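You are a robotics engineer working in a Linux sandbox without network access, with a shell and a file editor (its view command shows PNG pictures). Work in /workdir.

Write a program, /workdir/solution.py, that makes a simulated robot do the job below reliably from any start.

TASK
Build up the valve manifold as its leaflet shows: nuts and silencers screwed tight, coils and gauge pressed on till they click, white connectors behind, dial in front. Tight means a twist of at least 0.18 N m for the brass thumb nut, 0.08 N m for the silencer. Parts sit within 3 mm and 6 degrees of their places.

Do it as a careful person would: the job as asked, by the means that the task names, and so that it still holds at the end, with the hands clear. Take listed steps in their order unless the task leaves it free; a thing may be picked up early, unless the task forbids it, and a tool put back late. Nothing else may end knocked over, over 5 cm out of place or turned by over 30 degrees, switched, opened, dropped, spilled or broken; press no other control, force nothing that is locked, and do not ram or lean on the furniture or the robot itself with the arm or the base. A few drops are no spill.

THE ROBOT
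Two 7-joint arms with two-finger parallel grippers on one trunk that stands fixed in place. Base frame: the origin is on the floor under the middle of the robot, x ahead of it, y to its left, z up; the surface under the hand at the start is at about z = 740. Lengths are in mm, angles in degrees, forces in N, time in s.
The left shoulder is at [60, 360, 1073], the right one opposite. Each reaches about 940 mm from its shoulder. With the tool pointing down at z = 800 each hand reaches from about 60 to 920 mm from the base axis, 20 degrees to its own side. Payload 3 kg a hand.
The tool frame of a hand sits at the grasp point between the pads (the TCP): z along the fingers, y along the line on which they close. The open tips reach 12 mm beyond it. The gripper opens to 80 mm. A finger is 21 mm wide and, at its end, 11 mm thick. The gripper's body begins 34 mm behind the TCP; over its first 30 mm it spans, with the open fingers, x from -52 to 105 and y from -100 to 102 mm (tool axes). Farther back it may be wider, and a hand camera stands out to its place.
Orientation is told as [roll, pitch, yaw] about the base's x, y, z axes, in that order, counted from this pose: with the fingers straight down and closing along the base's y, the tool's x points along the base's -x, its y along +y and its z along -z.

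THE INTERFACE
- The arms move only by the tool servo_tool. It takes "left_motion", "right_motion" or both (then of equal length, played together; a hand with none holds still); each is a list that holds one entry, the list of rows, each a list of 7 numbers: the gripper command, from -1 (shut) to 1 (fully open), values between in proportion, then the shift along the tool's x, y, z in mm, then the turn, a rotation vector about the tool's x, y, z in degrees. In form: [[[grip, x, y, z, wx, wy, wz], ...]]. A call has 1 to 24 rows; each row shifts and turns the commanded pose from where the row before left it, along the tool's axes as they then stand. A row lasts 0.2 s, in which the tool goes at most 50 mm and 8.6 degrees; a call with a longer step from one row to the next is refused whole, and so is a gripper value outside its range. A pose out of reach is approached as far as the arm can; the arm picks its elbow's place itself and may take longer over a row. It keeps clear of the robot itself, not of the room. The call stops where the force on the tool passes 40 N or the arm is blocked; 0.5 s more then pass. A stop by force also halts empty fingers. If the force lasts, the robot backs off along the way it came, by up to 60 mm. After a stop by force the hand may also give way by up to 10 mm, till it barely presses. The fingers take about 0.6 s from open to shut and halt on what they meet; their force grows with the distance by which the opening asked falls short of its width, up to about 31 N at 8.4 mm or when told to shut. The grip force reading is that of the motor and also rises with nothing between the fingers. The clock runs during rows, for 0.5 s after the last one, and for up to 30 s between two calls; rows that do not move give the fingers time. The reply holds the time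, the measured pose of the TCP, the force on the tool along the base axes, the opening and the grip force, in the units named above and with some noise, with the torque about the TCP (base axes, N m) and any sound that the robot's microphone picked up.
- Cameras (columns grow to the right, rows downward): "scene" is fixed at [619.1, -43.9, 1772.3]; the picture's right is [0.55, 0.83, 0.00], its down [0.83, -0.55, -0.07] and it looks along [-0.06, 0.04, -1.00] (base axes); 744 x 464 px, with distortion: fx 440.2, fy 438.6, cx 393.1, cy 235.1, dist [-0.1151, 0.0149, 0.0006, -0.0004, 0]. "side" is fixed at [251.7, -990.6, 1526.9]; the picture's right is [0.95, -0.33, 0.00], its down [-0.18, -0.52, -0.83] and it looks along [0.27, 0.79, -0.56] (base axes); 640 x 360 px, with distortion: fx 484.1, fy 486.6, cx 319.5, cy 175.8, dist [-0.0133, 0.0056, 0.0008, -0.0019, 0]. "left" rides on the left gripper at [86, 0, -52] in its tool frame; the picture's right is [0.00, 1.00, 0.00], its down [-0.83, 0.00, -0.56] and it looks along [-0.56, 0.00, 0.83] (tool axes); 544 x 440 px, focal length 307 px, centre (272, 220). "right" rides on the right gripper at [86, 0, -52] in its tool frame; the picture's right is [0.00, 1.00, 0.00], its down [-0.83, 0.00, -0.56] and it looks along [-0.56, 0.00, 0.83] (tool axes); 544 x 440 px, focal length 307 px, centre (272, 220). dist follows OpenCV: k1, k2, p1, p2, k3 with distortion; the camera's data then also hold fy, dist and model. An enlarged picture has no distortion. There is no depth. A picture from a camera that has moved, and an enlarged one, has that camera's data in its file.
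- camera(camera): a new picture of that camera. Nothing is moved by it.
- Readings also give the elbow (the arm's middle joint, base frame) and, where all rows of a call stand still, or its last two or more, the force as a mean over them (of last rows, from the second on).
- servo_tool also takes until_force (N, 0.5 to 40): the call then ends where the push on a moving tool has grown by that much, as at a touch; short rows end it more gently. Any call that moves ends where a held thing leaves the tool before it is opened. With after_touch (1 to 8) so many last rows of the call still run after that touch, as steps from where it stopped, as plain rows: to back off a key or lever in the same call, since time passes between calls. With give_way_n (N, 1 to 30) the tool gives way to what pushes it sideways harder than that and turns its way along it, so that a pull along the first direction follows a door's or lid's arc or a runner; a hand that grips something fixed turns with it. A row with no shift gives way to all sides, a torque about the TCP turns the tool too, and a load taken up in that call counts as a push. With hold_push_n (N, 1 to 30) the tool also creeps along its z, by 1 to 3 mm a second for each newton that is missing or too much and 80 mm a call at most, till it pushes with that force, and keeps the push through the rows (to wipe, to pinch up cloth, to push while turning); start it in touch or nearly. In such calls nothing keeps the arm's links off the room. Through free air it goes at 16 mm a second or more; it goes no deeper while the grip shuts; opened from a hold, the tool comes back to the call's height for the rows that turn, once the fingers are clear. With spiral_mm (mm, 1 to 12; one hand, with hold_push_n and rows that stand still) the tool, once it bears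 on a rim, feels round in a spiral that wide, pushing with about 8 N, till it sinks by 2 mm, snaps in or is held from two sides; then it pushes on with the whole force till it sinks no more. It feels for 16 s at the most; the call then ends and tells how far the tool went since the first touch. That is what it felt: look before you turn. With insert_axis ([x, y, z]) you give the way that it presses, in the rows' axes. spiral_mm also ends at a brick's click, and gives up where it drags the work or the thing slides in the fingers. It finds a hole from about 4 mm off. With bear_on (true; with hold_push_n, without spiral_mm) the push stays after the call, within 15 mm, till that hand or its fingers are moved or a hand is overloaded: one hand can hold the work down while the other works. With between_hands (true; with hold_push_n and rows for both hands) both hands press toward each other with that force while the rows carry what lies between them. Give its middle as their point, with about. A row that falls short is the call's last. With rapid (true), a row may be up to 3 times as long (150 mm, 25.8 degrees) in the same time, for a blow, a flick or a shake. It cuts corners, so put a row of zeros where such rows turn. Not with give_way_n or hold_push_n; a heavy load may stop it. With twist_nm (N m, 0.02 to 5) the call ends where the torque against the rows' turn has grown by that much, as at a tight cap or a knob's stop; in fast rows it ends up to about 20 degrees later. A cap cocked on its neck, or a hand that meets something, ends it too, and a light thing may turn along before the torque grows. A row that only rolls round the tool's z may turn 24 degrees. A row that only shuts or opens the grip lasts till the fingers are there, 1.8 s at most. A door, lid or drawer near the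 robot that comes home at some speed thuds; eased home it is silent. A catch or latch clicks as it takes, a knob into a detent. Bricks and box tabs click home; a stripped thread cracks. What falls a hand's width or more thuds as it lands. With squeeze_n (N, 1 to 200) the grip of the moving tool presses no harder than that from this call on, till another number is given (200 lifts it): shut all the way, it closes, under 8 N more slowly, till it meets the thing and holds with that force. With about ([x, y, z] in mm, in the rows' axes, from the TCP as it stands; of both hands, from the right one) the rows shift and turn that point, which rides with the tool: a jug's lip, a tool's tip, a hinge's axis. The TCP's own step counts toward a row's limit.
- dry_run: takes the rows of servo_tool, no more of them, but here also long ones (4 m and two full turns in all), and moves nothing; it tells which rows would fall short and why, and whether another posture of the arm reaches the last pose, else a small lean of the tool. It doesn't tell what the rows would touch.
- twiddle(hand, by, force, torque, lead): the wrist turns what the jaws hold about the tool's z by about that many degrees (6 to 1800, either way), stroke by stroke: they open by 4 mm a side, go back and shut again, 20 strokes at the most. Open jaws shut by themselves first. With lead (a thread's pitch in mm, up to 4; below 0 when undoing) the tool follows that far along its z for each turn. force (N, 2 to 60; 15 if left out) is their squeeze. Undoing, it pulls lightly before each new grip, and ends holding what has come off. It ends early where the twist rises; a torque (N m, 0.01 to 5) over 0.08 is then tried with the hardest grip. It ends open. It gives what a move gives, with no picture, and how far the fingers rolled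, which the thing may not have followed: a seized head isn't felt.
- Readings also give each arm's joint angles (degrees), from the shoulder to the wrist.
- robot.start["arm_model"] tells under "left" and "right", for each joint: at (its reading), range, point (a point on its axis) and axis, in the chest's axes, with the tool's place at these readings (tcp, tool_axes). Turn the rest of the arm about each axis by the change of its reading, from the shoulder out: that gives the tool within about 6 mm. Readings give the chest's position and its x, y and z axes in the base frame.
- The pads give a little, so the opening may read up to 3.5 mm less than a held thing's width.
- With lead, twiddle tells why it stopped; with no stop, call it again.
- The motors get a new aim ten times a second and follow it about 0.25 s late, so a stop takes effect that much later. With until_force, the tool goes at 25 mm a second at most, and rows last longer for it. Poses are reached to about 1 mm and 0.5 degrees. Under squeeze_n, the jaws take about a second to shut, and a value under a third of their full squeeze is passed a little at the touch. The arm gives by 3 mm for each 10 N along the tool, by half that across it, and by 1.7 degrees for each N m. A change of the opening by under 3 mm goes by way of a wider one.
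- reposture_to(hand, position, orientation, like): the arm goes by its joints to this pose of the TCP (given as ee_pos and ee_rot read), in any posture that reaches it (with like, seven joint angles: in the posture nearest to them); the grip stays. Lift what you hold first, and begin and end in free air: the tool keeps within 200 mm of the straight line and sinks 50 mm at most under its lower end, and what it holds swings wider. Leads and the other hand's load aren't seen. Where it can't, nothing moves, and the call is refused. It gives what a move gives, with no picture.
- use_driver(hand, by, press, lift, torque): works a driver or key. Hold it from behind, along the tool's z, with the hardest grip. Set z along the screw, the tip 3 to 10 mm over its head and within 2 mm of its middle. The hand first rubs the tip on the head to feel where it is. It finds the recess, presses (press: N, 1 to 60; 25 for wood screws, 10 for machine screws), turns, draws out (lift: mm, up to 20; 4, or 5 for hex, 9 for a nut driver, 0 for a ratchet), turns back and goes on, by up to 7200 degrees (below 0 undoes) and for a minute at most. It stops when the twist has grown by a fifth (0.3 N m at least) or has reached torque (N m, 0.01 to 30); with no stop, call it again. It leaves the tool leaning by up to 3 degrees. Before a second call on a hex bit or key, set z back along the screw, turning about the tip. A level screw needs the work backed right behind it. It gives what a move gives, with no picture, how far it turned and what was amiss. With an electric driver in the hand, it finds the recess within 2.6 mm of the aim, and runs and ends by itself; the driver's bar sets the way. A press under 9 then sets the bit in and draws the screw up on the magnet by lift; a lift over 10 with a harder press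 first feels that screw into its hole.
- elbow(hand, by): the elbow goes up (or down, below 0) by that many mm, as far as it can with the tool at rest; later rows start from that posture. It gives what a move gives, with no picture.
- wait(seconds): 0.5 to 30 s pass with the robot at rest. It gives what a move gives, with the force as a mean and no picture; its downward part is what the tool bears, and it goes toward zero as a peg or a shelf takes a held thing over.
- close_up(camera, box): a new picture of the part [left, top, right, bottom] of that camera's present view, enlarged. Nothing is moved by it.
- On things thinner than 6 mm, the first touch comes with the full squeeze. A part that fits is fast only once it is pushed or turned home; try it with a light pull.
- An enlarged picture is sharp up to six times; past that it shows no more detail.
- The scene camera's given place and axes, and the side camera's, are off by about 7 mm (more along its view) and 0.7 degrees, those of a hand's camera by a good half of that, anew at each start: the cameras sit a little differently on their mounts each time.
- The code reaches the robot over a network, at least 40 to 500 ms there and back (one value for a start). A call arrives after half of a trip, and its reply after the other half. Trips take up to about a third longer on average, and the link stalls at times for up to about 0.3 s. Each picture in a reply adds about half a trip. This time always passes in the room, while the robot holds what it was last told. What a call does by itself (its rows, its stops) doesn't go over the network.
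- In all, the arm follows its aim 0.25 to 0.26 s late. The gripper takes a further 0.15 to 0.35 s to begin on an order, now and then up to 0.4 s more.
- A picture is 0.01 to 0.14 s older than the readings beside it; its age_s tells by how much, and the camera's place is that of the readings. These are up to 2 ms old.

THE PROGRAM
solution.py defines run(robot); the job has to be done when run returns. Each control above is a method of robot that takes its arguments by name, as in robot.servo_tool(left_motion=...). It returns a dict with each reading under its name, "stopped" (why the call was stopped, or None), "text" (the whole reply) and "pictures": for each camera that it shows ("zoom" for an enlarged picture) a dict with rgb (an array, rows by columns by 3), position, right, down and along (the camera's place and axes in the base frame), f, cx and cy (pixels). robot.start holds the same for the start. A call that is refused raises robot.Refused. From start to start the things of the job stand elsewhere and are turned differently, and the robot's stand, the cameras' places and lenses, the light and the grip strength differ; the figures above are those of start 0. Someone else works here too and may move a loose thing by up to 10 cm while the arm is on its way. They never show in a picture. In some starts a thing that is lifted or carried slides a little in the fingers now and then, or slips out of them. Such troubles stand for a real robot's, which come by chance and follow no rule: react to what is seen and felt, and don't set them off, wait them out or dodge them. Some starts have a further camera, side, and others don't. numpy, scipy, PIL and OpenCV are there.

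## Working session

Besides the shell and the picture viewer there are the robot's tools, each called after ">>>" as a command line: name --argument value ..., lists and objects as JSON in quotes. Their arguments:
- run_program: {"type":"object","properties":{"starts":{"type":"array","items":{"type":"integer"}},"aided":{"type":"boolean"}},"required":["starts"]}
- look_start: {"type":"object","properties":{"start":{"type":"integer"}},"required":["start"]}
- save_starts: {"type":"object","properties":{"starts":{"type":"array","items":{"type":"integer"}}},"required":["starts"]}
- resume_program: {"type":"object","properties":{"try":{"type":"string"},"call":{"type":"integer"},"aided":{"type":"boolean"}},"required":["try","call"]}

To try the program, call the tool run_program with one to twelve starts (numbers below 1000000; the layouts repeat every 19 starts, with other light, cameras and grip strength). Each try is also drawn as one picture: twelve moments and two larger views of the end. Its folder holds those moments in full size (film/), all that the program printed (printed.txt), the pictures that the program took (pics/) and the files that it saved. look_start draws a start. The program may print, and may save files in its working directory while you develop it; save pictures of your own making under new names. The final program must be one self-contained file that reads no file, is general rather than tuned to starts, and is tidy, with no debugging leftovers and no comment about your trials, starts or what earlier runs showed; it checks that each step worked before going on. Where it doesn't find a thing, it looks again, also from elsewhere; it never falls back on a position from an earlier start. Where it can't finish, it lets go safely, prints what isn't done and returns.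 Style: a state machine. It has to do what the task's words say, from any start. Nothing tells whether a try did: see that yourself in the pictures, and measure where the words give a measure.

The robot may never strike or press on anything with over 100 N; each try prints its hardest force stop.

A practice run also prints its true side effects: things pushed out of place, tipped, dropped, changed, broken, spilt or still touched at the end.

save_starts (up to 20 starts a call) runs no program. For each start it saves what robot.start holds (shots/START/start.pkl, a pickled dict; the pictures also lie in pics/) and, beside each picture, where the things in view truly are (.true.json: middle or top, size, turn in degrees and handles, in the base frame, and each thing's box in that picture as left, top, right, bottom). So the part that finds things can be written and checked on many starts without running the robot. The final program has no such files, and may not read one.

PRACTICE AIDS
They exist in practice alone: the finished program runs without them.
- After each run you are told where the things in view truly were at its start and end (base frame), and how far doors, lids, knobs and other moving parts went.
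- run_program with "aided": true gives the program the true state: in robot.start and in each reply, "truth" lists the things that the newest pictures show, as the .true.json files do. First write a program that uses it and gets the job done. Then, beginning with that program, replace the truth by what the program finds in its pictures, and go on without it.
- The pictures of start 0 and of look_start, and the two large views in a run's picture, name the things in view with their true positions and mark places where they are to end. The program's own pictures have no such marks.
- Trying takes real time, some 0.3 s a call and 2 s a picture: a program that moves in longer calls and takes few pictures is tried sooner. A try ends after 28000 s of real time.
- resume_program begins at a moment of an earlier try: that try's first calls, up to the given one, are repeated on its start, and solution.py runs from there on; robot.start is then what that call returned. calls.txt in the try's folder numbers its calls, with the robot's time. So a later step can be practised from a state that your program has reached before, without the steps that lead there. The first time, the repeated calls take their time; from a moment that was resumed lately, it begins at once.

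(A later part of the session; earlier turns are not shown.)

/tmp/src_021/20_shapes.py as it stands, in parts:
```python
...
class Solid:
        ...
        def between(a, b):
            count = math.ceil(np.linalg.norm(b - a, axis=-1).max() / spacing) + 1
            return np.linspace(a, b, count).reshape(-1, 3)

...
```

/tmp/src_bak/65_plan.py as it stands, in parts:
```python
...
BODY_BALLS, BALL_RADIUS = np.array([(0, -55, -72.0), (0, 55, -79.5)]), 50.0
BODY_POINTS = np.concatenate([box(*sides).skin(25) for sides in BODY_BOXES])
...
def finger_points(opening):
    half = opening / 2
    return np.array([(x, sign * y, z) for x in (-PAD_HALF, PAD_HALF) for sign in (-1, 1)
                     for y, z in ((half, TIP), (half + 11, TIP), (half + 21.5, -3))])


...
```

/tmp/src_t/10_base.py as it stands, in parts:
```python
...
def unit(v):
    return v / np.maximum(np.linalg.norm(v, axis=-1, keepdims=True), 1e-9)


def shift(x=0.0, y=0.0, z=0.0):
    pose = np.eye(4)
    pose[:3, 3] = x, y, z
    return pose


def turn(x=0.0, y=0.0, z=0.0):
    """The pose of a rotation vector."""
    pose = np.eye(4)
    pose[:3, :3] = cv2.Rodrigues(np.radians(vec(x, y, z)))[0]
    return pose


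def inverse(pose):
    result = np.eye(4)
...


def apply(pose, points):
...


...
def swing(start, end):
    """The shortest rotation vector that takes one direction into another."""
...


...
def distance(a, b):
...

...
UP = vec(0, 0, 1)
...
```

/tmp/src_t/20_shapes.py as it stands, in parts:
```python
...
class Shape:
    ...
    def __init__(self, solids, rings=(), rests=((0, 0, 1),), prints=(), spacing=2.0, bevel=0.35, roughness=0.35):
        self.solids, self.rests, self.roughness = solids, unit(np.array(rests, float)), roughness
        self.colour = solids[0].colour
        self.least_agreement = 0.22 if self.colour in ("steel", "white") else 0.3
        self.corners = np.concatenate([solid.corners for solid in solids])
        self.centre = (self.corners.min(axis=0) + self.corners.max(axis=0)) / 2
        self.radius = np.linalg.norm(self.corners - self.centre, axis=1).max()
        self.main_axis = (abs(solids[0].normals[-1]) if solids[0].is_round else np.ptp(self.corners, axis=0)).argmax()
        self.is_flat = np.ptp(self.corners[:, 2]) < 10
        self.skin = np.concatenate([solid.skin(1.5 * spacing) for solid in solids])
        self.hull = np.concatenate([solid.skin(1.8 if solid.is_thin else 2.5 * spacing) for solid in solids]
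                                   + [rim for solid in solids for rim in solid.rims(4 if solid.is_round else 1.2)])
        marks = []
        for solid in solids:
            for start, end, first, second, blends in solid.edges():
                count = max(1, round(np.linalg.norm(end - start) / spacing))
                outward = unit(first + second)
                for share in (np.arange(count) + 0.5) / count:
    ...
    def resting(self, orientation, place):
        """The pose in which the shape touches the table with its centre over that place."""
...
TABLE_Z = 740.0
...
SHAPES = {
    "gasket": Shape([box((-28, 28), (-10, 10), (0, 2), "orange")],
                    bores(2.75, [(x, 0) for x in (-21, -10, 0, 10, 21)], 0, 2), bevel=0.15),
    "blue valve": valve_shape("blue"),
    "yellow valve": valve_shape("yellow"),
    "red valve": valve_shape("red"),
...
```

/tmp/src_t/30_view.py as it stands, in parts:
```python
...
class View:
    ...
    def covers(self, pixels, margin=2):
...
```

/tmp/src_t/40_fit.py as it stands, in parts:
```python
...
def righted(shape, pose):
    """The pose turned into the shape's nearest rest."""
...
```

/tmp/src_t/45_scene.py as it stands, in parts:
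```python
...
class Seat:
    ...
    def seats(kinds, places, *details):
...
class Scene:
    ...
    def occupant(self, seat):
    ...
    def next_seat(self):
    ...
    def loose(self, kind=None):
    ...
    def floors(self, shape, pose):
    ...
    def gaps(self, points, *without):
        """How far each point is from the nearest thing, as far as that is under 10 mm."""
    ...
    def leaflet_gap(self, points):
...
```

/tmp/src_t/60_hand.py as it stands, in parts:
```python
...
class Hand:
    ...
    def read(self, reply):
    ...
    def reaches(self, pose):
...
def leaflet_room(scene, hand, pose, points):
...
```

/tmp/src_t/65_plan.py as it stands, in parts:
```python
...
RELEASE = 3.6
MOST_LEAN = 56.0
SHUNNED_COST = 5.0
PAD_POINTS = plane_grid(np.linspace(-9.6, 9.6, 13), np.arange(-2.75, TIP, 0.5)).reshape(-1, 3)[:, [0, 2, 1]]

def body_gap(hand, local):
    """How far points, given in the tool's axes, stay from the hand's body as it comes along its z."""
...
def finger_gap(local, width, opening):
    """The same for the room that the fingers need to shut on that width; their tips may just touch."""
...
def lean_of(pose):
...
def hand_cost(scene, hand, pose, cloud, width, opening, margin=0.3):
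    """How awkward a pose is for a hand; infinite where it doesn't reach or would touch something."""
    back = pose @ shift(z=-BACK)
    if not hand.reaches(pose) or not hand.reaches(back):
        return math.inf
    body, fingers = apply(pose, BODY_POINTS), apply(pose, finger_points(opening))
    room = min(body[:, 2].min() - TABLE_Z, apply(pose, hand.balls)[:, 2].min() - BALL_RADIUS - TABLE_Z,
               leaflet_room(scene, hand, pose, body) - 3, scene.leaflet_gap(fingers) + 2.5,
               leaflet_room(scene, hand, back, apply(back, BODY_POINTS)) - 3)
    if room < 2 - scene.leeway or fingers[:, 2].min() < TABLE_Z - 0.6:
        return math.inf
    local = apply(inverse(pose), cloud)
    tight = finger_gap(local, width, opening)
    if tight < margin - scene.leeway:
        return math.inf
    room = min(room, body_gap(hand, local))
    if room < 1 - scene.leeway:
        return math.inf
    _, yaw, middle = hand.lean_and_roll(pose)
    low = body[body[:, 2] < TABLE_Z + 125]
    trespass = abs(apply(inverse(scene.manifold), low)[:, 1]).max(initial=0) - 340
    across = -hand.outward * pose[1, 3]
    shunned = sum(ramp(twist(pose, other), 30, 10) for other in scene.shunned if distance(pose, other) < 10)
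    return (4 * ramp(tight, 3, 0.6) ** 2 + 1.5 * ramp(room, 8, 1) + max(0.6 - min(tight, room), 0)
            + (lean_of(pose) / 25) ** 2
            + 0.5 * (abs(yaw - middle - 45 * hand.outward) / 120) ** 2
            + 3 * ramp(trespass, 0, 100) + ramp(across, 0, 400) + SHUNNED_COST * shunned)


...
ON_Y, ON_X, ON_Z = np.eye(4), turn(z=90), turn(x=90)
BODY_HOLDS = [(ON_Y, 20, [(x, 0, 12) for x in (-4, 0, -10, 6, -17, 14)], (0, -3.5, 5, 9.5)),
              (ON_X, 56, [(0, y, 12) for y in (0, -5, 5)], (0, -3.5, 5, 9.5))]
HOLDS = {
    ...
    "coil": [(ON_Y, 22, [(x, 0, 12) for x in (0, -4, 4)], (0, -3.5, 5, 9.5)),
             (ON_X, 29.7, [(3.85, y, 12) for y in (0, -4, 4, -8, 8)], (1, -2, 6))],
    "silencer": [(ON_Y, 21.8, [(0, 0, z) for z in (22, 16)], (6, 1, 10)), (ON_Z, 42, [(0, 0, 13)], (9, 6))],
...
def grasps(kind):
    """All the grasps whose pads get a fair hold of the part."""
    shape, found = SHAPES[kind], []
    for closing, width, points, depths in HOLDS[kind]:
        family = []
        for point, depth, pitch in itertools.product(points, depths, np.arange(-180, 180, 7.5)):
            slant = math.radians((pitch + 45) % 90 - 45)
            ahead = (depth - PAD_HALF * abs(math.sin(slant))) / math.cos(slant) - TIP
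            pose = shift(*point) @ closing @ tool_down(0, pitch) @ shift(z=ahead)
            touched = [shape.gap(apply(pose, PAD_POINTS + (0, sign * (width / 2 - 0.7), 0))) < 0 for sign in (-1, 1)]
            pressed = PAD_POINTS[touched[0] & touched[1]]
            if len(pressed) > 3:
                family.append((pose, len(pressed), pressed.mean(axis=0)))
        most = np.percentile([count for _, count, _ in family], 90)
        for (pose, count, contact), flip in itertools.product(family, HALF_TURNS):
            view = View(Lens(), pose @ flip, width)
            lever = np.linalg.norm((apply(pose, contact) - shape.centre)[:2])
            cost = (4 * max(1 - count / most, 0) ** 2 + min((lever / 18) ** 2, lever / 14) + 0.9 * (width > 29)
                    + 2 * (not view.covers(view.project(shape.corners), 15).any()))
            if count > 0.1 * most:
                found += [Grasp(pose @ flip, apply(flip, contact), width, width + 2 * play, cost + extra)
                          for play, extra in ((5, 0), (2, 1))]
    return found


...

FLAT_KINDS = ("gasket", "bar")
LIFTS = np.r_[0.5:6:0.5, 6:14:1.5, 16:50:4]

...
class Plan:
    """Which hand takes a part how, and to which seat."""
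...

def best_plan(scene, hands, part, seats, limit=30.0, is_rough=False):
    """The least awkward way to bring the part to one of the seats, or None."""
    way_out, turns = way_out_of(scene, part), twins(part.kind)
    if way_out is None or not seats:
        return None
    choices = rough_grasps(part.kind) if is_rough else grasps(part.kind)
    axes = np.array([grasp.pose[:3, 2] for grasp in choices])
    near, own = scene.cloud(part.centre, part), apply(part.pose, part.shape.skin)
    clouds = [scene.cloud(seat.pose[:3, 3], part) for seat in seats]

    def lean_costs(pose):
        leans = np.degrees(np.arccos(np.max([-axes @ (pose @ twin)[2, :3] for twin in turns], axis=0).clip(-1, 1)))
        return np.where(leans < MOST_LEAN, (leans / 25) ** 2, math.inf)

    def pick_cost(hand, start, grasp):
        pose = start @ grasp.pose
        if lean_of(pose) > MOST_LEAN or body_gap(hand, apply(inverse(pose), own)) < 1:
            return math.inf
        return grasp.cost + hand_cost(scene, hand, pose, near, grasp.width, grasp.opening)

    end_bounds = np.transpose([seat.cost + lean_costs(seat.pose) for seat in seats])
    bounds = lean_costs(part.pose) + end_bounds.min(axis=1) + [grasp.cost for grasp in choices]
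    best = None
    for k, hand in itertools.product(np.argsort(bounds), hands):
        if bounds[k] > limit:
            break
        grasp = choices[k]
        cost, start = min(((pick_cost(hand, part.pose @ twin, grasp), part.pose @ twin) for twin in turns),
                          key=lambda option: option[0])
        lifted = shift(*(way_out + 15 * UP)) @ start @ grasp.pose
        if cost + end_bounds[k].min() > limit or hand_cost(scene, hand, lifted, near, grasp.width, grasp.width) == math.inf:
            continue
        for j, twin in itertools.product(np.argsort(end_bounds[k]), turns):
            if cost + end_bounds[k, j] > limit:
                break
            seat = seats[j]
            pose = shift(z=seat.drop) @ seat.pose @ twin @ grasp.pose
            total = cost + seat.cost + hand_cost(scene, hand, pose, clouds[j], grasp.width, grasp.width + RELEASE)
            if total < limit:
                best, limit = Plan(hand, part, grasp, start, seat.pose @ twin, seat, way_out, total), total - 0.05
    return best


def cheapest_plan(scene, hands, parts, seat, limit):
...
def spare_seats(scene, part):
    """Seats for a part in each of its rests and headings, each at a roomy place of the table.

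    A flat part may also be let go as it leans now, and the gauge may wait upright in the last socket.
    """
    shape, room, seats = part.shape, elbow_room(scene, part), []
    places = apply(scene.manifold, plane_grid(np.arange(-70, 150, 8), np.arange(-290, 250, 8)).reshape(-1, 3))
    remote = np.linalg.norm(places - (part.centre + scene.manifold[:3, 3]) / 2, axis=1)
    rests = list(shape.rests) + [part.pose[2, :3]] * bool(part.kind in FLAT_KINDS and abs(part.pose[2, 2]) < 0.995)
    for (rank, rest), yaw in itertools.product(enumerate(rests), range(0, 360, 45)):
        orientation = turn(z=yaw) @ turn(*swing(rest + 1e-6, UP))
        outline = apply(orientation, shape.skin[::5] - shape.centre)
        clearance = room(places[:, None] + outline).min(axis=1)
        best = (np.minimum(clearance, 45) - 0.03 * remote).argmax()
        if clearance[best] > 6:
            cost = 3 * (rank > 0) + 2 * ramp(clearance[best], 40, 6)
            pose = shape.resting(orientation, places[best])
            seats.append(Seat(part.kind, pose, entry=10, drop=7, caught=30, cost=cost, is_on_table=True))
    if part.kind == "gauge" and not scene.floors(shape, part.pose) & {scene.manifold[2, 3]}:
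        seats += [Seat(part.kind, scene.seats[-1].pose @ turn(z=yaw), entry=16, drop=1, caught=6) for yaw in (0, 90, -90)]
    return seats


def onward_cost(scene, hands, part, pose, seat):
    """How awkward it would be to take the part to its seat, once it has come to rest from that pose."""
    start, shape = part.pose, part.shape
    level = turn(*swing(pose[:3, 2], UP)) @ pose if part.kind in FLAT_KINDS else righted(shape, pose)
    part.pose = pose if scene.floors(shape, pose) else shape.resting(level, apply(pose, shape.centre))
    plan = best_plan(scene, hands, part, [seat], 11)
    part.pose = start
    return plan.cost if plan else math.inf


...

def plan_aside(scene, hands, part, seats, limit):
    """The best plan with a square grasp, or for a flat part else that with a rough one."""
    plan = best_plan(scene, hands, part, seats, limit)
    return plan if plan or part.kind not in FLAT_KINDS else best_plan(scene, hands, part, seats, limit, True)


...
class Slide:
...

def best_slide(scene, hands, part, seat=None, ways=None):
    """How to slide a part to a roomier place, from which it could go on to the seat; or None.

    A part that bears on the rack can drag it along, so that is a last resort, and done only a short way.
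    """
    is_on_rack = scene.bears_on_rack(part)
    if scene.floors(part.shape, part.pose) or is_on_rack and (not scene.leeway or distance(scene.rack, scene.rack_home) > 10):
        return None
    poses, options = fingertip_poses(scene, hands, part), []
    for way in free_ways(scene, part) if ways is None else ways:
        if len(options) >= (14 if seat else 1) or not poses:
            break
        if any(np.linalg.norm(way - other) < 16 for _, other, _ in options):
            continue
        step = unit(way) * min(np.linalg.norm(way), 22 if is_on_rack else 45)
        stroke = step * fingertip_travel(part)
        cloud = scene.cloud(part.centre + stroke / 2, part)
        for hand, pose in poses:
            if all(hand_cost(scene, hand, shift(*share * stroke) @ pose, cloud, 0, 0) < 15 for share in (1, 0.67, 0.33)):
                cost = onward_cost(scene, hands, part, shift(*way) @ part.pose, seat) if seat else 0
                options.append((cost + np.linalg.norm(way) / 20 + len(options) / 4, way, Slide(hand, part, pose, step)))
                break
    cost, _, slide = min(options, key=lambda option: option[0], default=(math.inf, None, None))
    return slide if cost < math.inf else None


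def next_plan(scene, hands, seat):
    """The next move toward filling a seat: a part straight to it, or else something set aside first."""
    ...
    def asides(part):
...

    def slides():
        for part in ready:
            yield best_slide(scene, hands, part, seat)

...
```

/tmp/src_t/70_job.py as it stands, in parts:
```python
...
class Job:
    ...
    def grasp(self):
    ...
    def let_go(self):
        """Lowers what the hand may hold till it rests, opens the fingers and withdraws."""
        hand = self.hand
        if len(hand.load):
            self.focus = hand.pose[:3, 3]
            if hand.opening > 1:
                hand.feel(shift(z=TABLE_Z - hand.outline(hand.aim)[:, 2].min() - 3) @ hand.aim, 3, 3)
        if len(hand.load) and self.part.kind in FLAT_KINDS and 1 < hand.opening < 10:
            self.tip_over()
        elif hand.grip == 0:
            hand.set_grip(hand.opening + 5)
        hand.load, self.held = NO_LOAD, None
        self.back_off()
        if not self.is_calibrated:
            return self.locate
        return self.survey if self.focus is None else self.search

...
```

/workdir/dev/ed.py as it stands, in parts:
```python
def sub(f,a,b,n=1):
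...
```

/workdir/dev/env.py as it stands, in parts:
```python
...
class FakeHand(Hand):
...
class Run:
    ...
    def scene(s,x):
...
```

```bash
cd /workdir; python - <<'E'
exec(open('/workdir/dev/ed.py').read())
f='65_plan.py'
sub(f,'''SHUNNED_COST = 5.0
''','''MOST_TILT, EASY_LEAN = 20.0, 22.0
SHUNNED_COST, MOVE_COST = 5.0, 3.0
''')
sub(f,'''              (ON_X, 56, [(0, y, 12) for y in (0, -5, 5)], (0, -3.5, 5, 9.5))]''','''              (ON_X, 56, [(0, y, 12) for y in (0, -5, 5)], (0, -3.5, 5, 9.5)),
              (ON_Z, 24, [(x, 0, 12) for x in (-3, -10, -17)], (0, -3.5, 5))]''')
sub(f,'''(0, -4, 4, -8, 8)], (1, -2, 6))],''','''(0, -4, 4, -8, 8)], (1, -2, 6)),
             (ON_Z, 24, [(x, 0, 12) for x in (0, -4, 4)], (0, -3.5, 5))],''')
sub(f,'''            if len(pressed) > 3:
''','''            if len(pressed) > 3 and finger_gap(apply(inverse(pose), shape.hull), width + 3, width + 10) > 0.5:
''')
sub(f,'''def best_plan(scene, hands, part, seats, limit=30.0, is_rough=False):''','''def tilted(shape, pose, grasp):
    """A pose on the table, tilted so that the hand need lean less, though not so far that the part would tip over."""
    tool = pose @ grasp.pose
    if lean_of(tool) <= EASY_LEAN:
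        return pose
    axis = unit(swing(tool[:3, 2], -UP))
    corners = apply(pose, shape.corners) - apply(pose, shape.solids[0].centre)
    feet = corners[corners[:, 2] < corners[:, 2].min() + 0.5]
    tipping = math.degrees(math.atan2((feet @ np.cross(axis, UP)).max(), -feet[0, 2]))
    angle = min(lean_of(tool) - EASY_LEAN, 0.6 * tipping, MOST_TILT)
    return shape.resting(turn(*axis * max(angle, 0)) @ pose, apply(pose, shape.centre))


def best_plan(scene, hands, part, seats, limit=30.0, is_rough=False):''')
sub(f,'''    def lean_costs(pose):
        leans = np.degrees(np.arccos(np.max([-axes @ (pose @ twin)[2, :3] for twin in turns], axis=0).clip(-1, 1)))
''','''    def lean_costs(pose, tilt=0):
        leans = np.degrees(np.arccos(np.max([-axes @ (pose @ twin)[2, :3] for twin in turns], axis=0).clip(-1, 1)))
        leans -= np.clip(leans - EASY_LEAN, 0, tilt)
''')
sub(f,'''[seat.cost + lean_costs(seat.pose) for seat in seats]''','''[seat.cost + lean_costs(seat.pose, MOST_TILT * seat.is_on_table) for seat in seats]''')
sub(f,'''            seat = seats[j]
            pose = shift(z=seat.drop) @ seat.pose @ twin @ grasp.pose
            total = cost + seat.cost + hand_cost(scene, hand, pose, clouds[j], grasp.width, grasp.width + RELEASE)
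            if total < limit:
                best, limit = Plan(hand, part, grasp, start, seat.pose @ twin, seat, way_out, total), total - 0.05
''','''            seat = seats[j]
            target = tilted(part.shape, seat.pose @ twin, grasp) if seat.is_on_table else seat.pose @ twin
            pose = shift(z=seat.drop) @ target @ grasp.pose
            total = cost + seat.cost + hand_cost(scene, hand, pose, clouds[j], grasp.width, grasp.width + RELEASE)
            if total < limit:
                best, limit = Plan(hand, part, grasp, start, target, seat, way_out, total), total - 0.05
''')
sub(f,'''        if lean_of(pose) > MOST_LEAN or body_gap(hand, apply(inverse(pose), own)) < 1:
            return math.inf
        return grasp.cost + hand_cost(scene, hand, pose, near, grasp.width, grasp.opening)
''','''        cost = hand_cost(scene, hand, pose, near, grasp.width, grasp.opening)
        return grasp.cost + cost if cost < math.inf and body_gap(hand, apply(inverse(pose), own)) > 1 else math.inf
''')
sub(f,'''    if not hand.reaches(pose) or not hand.reaches(back):
        return math.inf
    body, fingers = apply(pose, BODY_POINTS), apply(pose, finger_points(opening))
    room = min(body[:, 2].min() - TABLE_Z, apply(pose, hand.balls)[:, 2].min() - BALL_RADIUS - TABLE_Z,
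               leaflet_room(scene, hand, pose, body) - 3, scene.leaflet_gap(fingers) + 2.5,
               leaflet_room(scene, hand, back, apply(back, BODY_POINTS)) - 3)
    if room < 2 - scene.leeway or fingers[:, 2].min() < TABLE_Z - 0.6:
        return math.inf
''','''    body, fingers = apply(pose, BODY_POINTS), apply(pose, finger_points(opening))
    room = min(body[:, 2].min(), apply(pose, hand.balls)[:, 2].min() - BALL_RADIUS) - TABLE_Z
    if lean_of(pose) > MOST_LEAN or room < 2 - scene.leeway or fingers[:, 2].min() < TABLE_Z - 0.6:
        return math.inf
    room = min(room, leaflet_room(scene, hand, pose, body) - 3, scene.leaflet_gap(fingers) + 2.5,
               leaflet_room(scene, hand, back, apply(back, BODY_POINTS)) - 3)
    if room < 2 - scene.leeway or not hand.reaches(pose) or not hand.reaches(back):
        return math.inf
''')
sub(f,'''    rests = list(shape.rests) + [part.pose[2, :3]] * bool(part.kind in FLAT_KINDS and abs(part.pose[2, 2]) < 0.995)
''','''    rests = [rest for rest in shape.rests if rest[2] < 1 or not shape.has_stem]
    rests += [part.pose[2, :3]] * bool(shape.is_flat and abs(part.pose[2, 2]) < 0.995)
''')
sub('20_shapes.py','''        self.is_flat = np.ptp(self.corners[:, 2]) < 10
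''','''        self.is_flat, self.has_stem = np.ptp(self.corners[:, 2]) < 10, self.corners[:, 2].min() < 0
''')
between(f,'def onward_cost','def plan_aside','''def onward_cost(scene, hands, part, pose, seats, limit=11):
    """How awkward it would be to take the part to one of the seats, once it has come to rest from that pose."""
    start, shape = part.pose, part.shape
    level = turn(*swing(pose[:3, 2], UP)) @ pose if shape.is_flat else righted(shape, pose)
    part.pose = pose if scene.floors(shape, pose) else shape.resting(level, apply(pose, shape.centre))
    plan = best_plan(scene, hands, part, seats, limit)
    part.pose = start
    return plan.cost if plan else math.inf


def stopovers(scene, hands, part, spares, seats, limit=11):
    """The spare seats from which the part could go on to one of the others, with the cost of that; cheapest first."""
    costs = {spare: onward_cost(scene, hands, part, spare.pose, seats, limit) for spare in spares}
    return {spare: dataclasses.replace(spare, cost=MOVE_COST + costs[spare])
            for spare in sorted(spares, key=costs.get) if costs[spare] < math.inf}


def righting_plan(scene, hands, part, seat):
    """The first of as few moves as will bring a toppled part to its seat, or None."""
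    spares, goals, latest = spare_seats(scene, part), [seat], []
    for limit in (11, 23, 35) if best_plan(scene, hands, part, spares + goals) else ():
        found = stopovers(scene, hands, part, spares, [seat] + latest[:10], limit)
        spares, latest = [spare for spare in spares if spare not in found], list(found.values())
        goals += latest
        plan = best_plan(scene, hands, part, goals, limit + 15)
        if plan:
            return plan
    return None


''')
sub(f,'''FLAT_KINDS = ("gasket", "bar")
''','')
sub(f,'plan if plan or part.kind not in FLAT_KINDS else','plan if plan or not part.shape.is_flat else')
sub('70_job.py','self.part.kind in FLAT_KINDS','self.part.shape.is_flat')
sub(f,'''def best_slide(scene, hands, part, seat=None, ways=None):
    """How to slide a part to a roomier place, from which it could go on to the seat; or None.''','''def best_slide(scene, hands, part, seats=(), ways=None):
    """How to slide a part to a roomier place, from which it could go on to one of the seats; or None.''')
sub(f,'(14 if seat else 1)','(14 if seats else 1)')
sub(f,'shift(*way) @ part.pose, seat) if seat else 0','shift(*way) @ part.pose, seats) if seats else 0')
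between(f,'    def slides():','        for part in ready:\n            for other in hindrances','''    def moves(part):
        if part.pose[2, 2] < 0.7 and not part.shape.is_flat:
            yield righting_plan(scene, hands, part, seat)
        else:
            stages = stopovers(scene, hands, part, spare_seats(scene, part), [seat])
            stage = plan_aside(scene, hands, part, list(stages.values()), 23)
            yield best_plan(scene, hands, part, [seat], min(stage.cost, 15) if stage else 15) or stage

    def plans():
        yield cheapest_plan(scene, hands, ready, seat, 11)
        for cover in itertools.chain(*covers.values()):
            yield from asides(cover)
        if SHAPES[seat.kind].is_flat:
            yield from (best_slide(scene, hands, part, [seat]) for part in ready)
        for part in ready:
            yield from moves(part)
        if not SHAPES[seat.kind].is_flat:
            yield from (best_slide(scene, hands, part, [seat] + spare_seats(scene, part)) for part in ready)
''')
E
cat > dev/t_right.py <<'E'
exec(open('/workdir/dev/env.py').read())
# usage: t_right.py seed count kinds...
rng=np.random.default_rng(int(sys.argv[1])); N=int(sys.argv[2]); kinds=sys.argv[3:]
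RUNS=['030_start21','030_start43','030_start52','027_start1','027_start7','027_start18','025_start8','025_start9','025_start13','025_start17','025_start4']
H=[FakeHand('right'),FakeHand('left')]
def case(kind):
    while True:
        name=RUNS[rng.integers(len(RUNS))]; R=Run(name)
        ss=[s for s in R.snaps if s['tag']=='reviewed' and s['subject'] and s['subject'][0]==kind]
        if not ss: continue
        s=ss[rng.integers(len(ss))]; sc=R.scene(s); seat=sc.next_seat()
        if seat is None or seat.kind!=kind or sc.occupant(seat) or not sc.loose(kind): continue
        part=min(sc.loose(kind),key=lambda p:distance(p.pose,s['subject'][1])); sh=part.shape
        for other in sc.loose(kind):
            if other is not part: sc.parts.remove(other)
        rests=[r for r in sh.rests if r[2]<1]; rest=rests[rng.integers(len(rests))] if rng.random()<.5 else rests[0]
        for _ in range(30):
            pose=sh.resting(turn(z=rng.uniform(0,360))@turn(*swing(rest+1e-6,UP)),part.centre+rng.normal(0,30,3))
            if sc.gaps(apply(pose,sh.skin),part).min()>0.5 and apply(inverse(sc.manifold)@pose,sh.centre)[0]>-100:
                part.pose=pose; return name,round(s['t']),sc,seat,part,rest
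def chain(sc,seat,verbose=True):
    out=[]
    for i in range(8):
        t0=time.process_time(); p=next_plan(sc,H,seat); t=round(time.process_time()-t0)
        if not p: out.append(f'NONE({t}s)'); break
        if isinstance(p,Slide): out.append(f'slide {p.part.kind[:4]} {np.linalg.norm(p.way):.0f} ({t}s)'); p.part.pose=shift(*p.way)@p.part.pose; continue
        out.append(f"{'' if p.part.kind==seat.kind else p.part.kind+' '}w{p.grasp.width:.0f} c{p.cost-p.seat.cost:.1f} {lean_of(p.pick):.0f}/{lean_of(p.target@p.grasp.pose):.0f} >{'SEAT' if p.seat is seat else np.round(p.seat.pose[2,:3],1).tolist() if p.seat.is_on_table else 'socket'} ({t}s)")
        if p.seat is seat: break
        sh=p.part.shape; p.part.pose=shift(*rng.normal(0,1.5,2))@sh.resting(turn(z=rng.normal(0,2))@righted(sh,p.target),apply(p.target,sh.centre)) if p.seat.is_on_table else p.target
    else: out.append('LOOP')
    return out
if __name__=='__main__':
  for k in range(N):
    for kind in kinds:
        name,t,sc,seat,part,rest=case(kind); pickle.dump((name,t,sc.manifold,sc.rack,sc.leaflet,[(p.kind,p.pose) for p in sc.parts],[q.passes_done for q in sc.seats]),open(f'/tmp/case_{sys.argv[1]}_{k}_{kind[:3]}.pkl','wb'))
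        print(k,kind,rest.round(1),apply(inverse(sc.manifold),part.centre)[:2].round(),end=' : ',flush=True); print(' | '.join(chain(sc,seat)),flush=True)
E
export OMP_NUM_THREADS=1; timeout 560 python dev/t_right.py 1 2 'blue valve' block coil nut gauge silencer; cat /tmp/o_stock
```

```text
0 blue valve [0. 1. 0.] [ 178. -301.] : w56 c5.1 7/7 >[0.0, 1.0, 0.0] (163s) | w56 c6.6 38/32 >[0.0, 0.0, 1.0] (57s) | w20 c1.2 0/0 >SEAT (2s)
0 block [ 0.  0. -1.] [ 67. -32.] : w20 c7.4 30/46 >[1.0, 0.0, 0.0] (92s) | w20 c5.0 30/46 >[1.0, 0.0, 0.0] (68s) | w20 c9.2 52/38 >SEAT (6s)
0 coil [0. 1. 0.] [  -5. -225.] : 030_start21 17 was 17 rack 0.0 {} [] 106
030_start25 17 was 17 rack 0.0 {} [] 100
030_start29 17 was 16 rack 0.0 {} [('gauge', -1, [190.0, 97.0, 3.0], 0)] 110
030_start30 17 was 17 rack 0.0 {} [] 126
030_start43 17 was 17 rack 0.0 {} [] 102
030_start52 17 was 17 rack 0.0 {} [] 114
```

```bash
cd /workdir; wc -l src/*.py; cat /tmp/o_stock | tail -40; ps aux | grep python | head
```

```text
   105 src/10_base.py
   210 src/20_shapes.py
    83 src/30_view.py
    35 src/32_colour.py
    88 src/35_calib.py
   225 src/40_fit.py
   178 src/45_scene.py
   210 src/50_find.py
   230 src/60_hand.py
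   484 src/65_plan.py
   449 src/70_job.py
  2297 total
030_start21 17 was 17 rack 0.0 {} [] 106
030_start25 17 was 17 rack 0.0 {} [] 100
030_start29 17 was 16 rack 0.0 {} [('gauge', -1, [190.0, 97.0, 3.0], 0)] 110
030_start30 17 was 17 rack 0.0 {} [] 126
030_start43 17 was 17 rack 0.0 {} [] 102
030_start52 17 was 17 rack 0.0 {} [] 114
027_start1 17 was 17 rack 0.3 {} [] 88
agent     6323  0.0  0.0   4320  2668 ?        S    00:03   0:00 grep python
```

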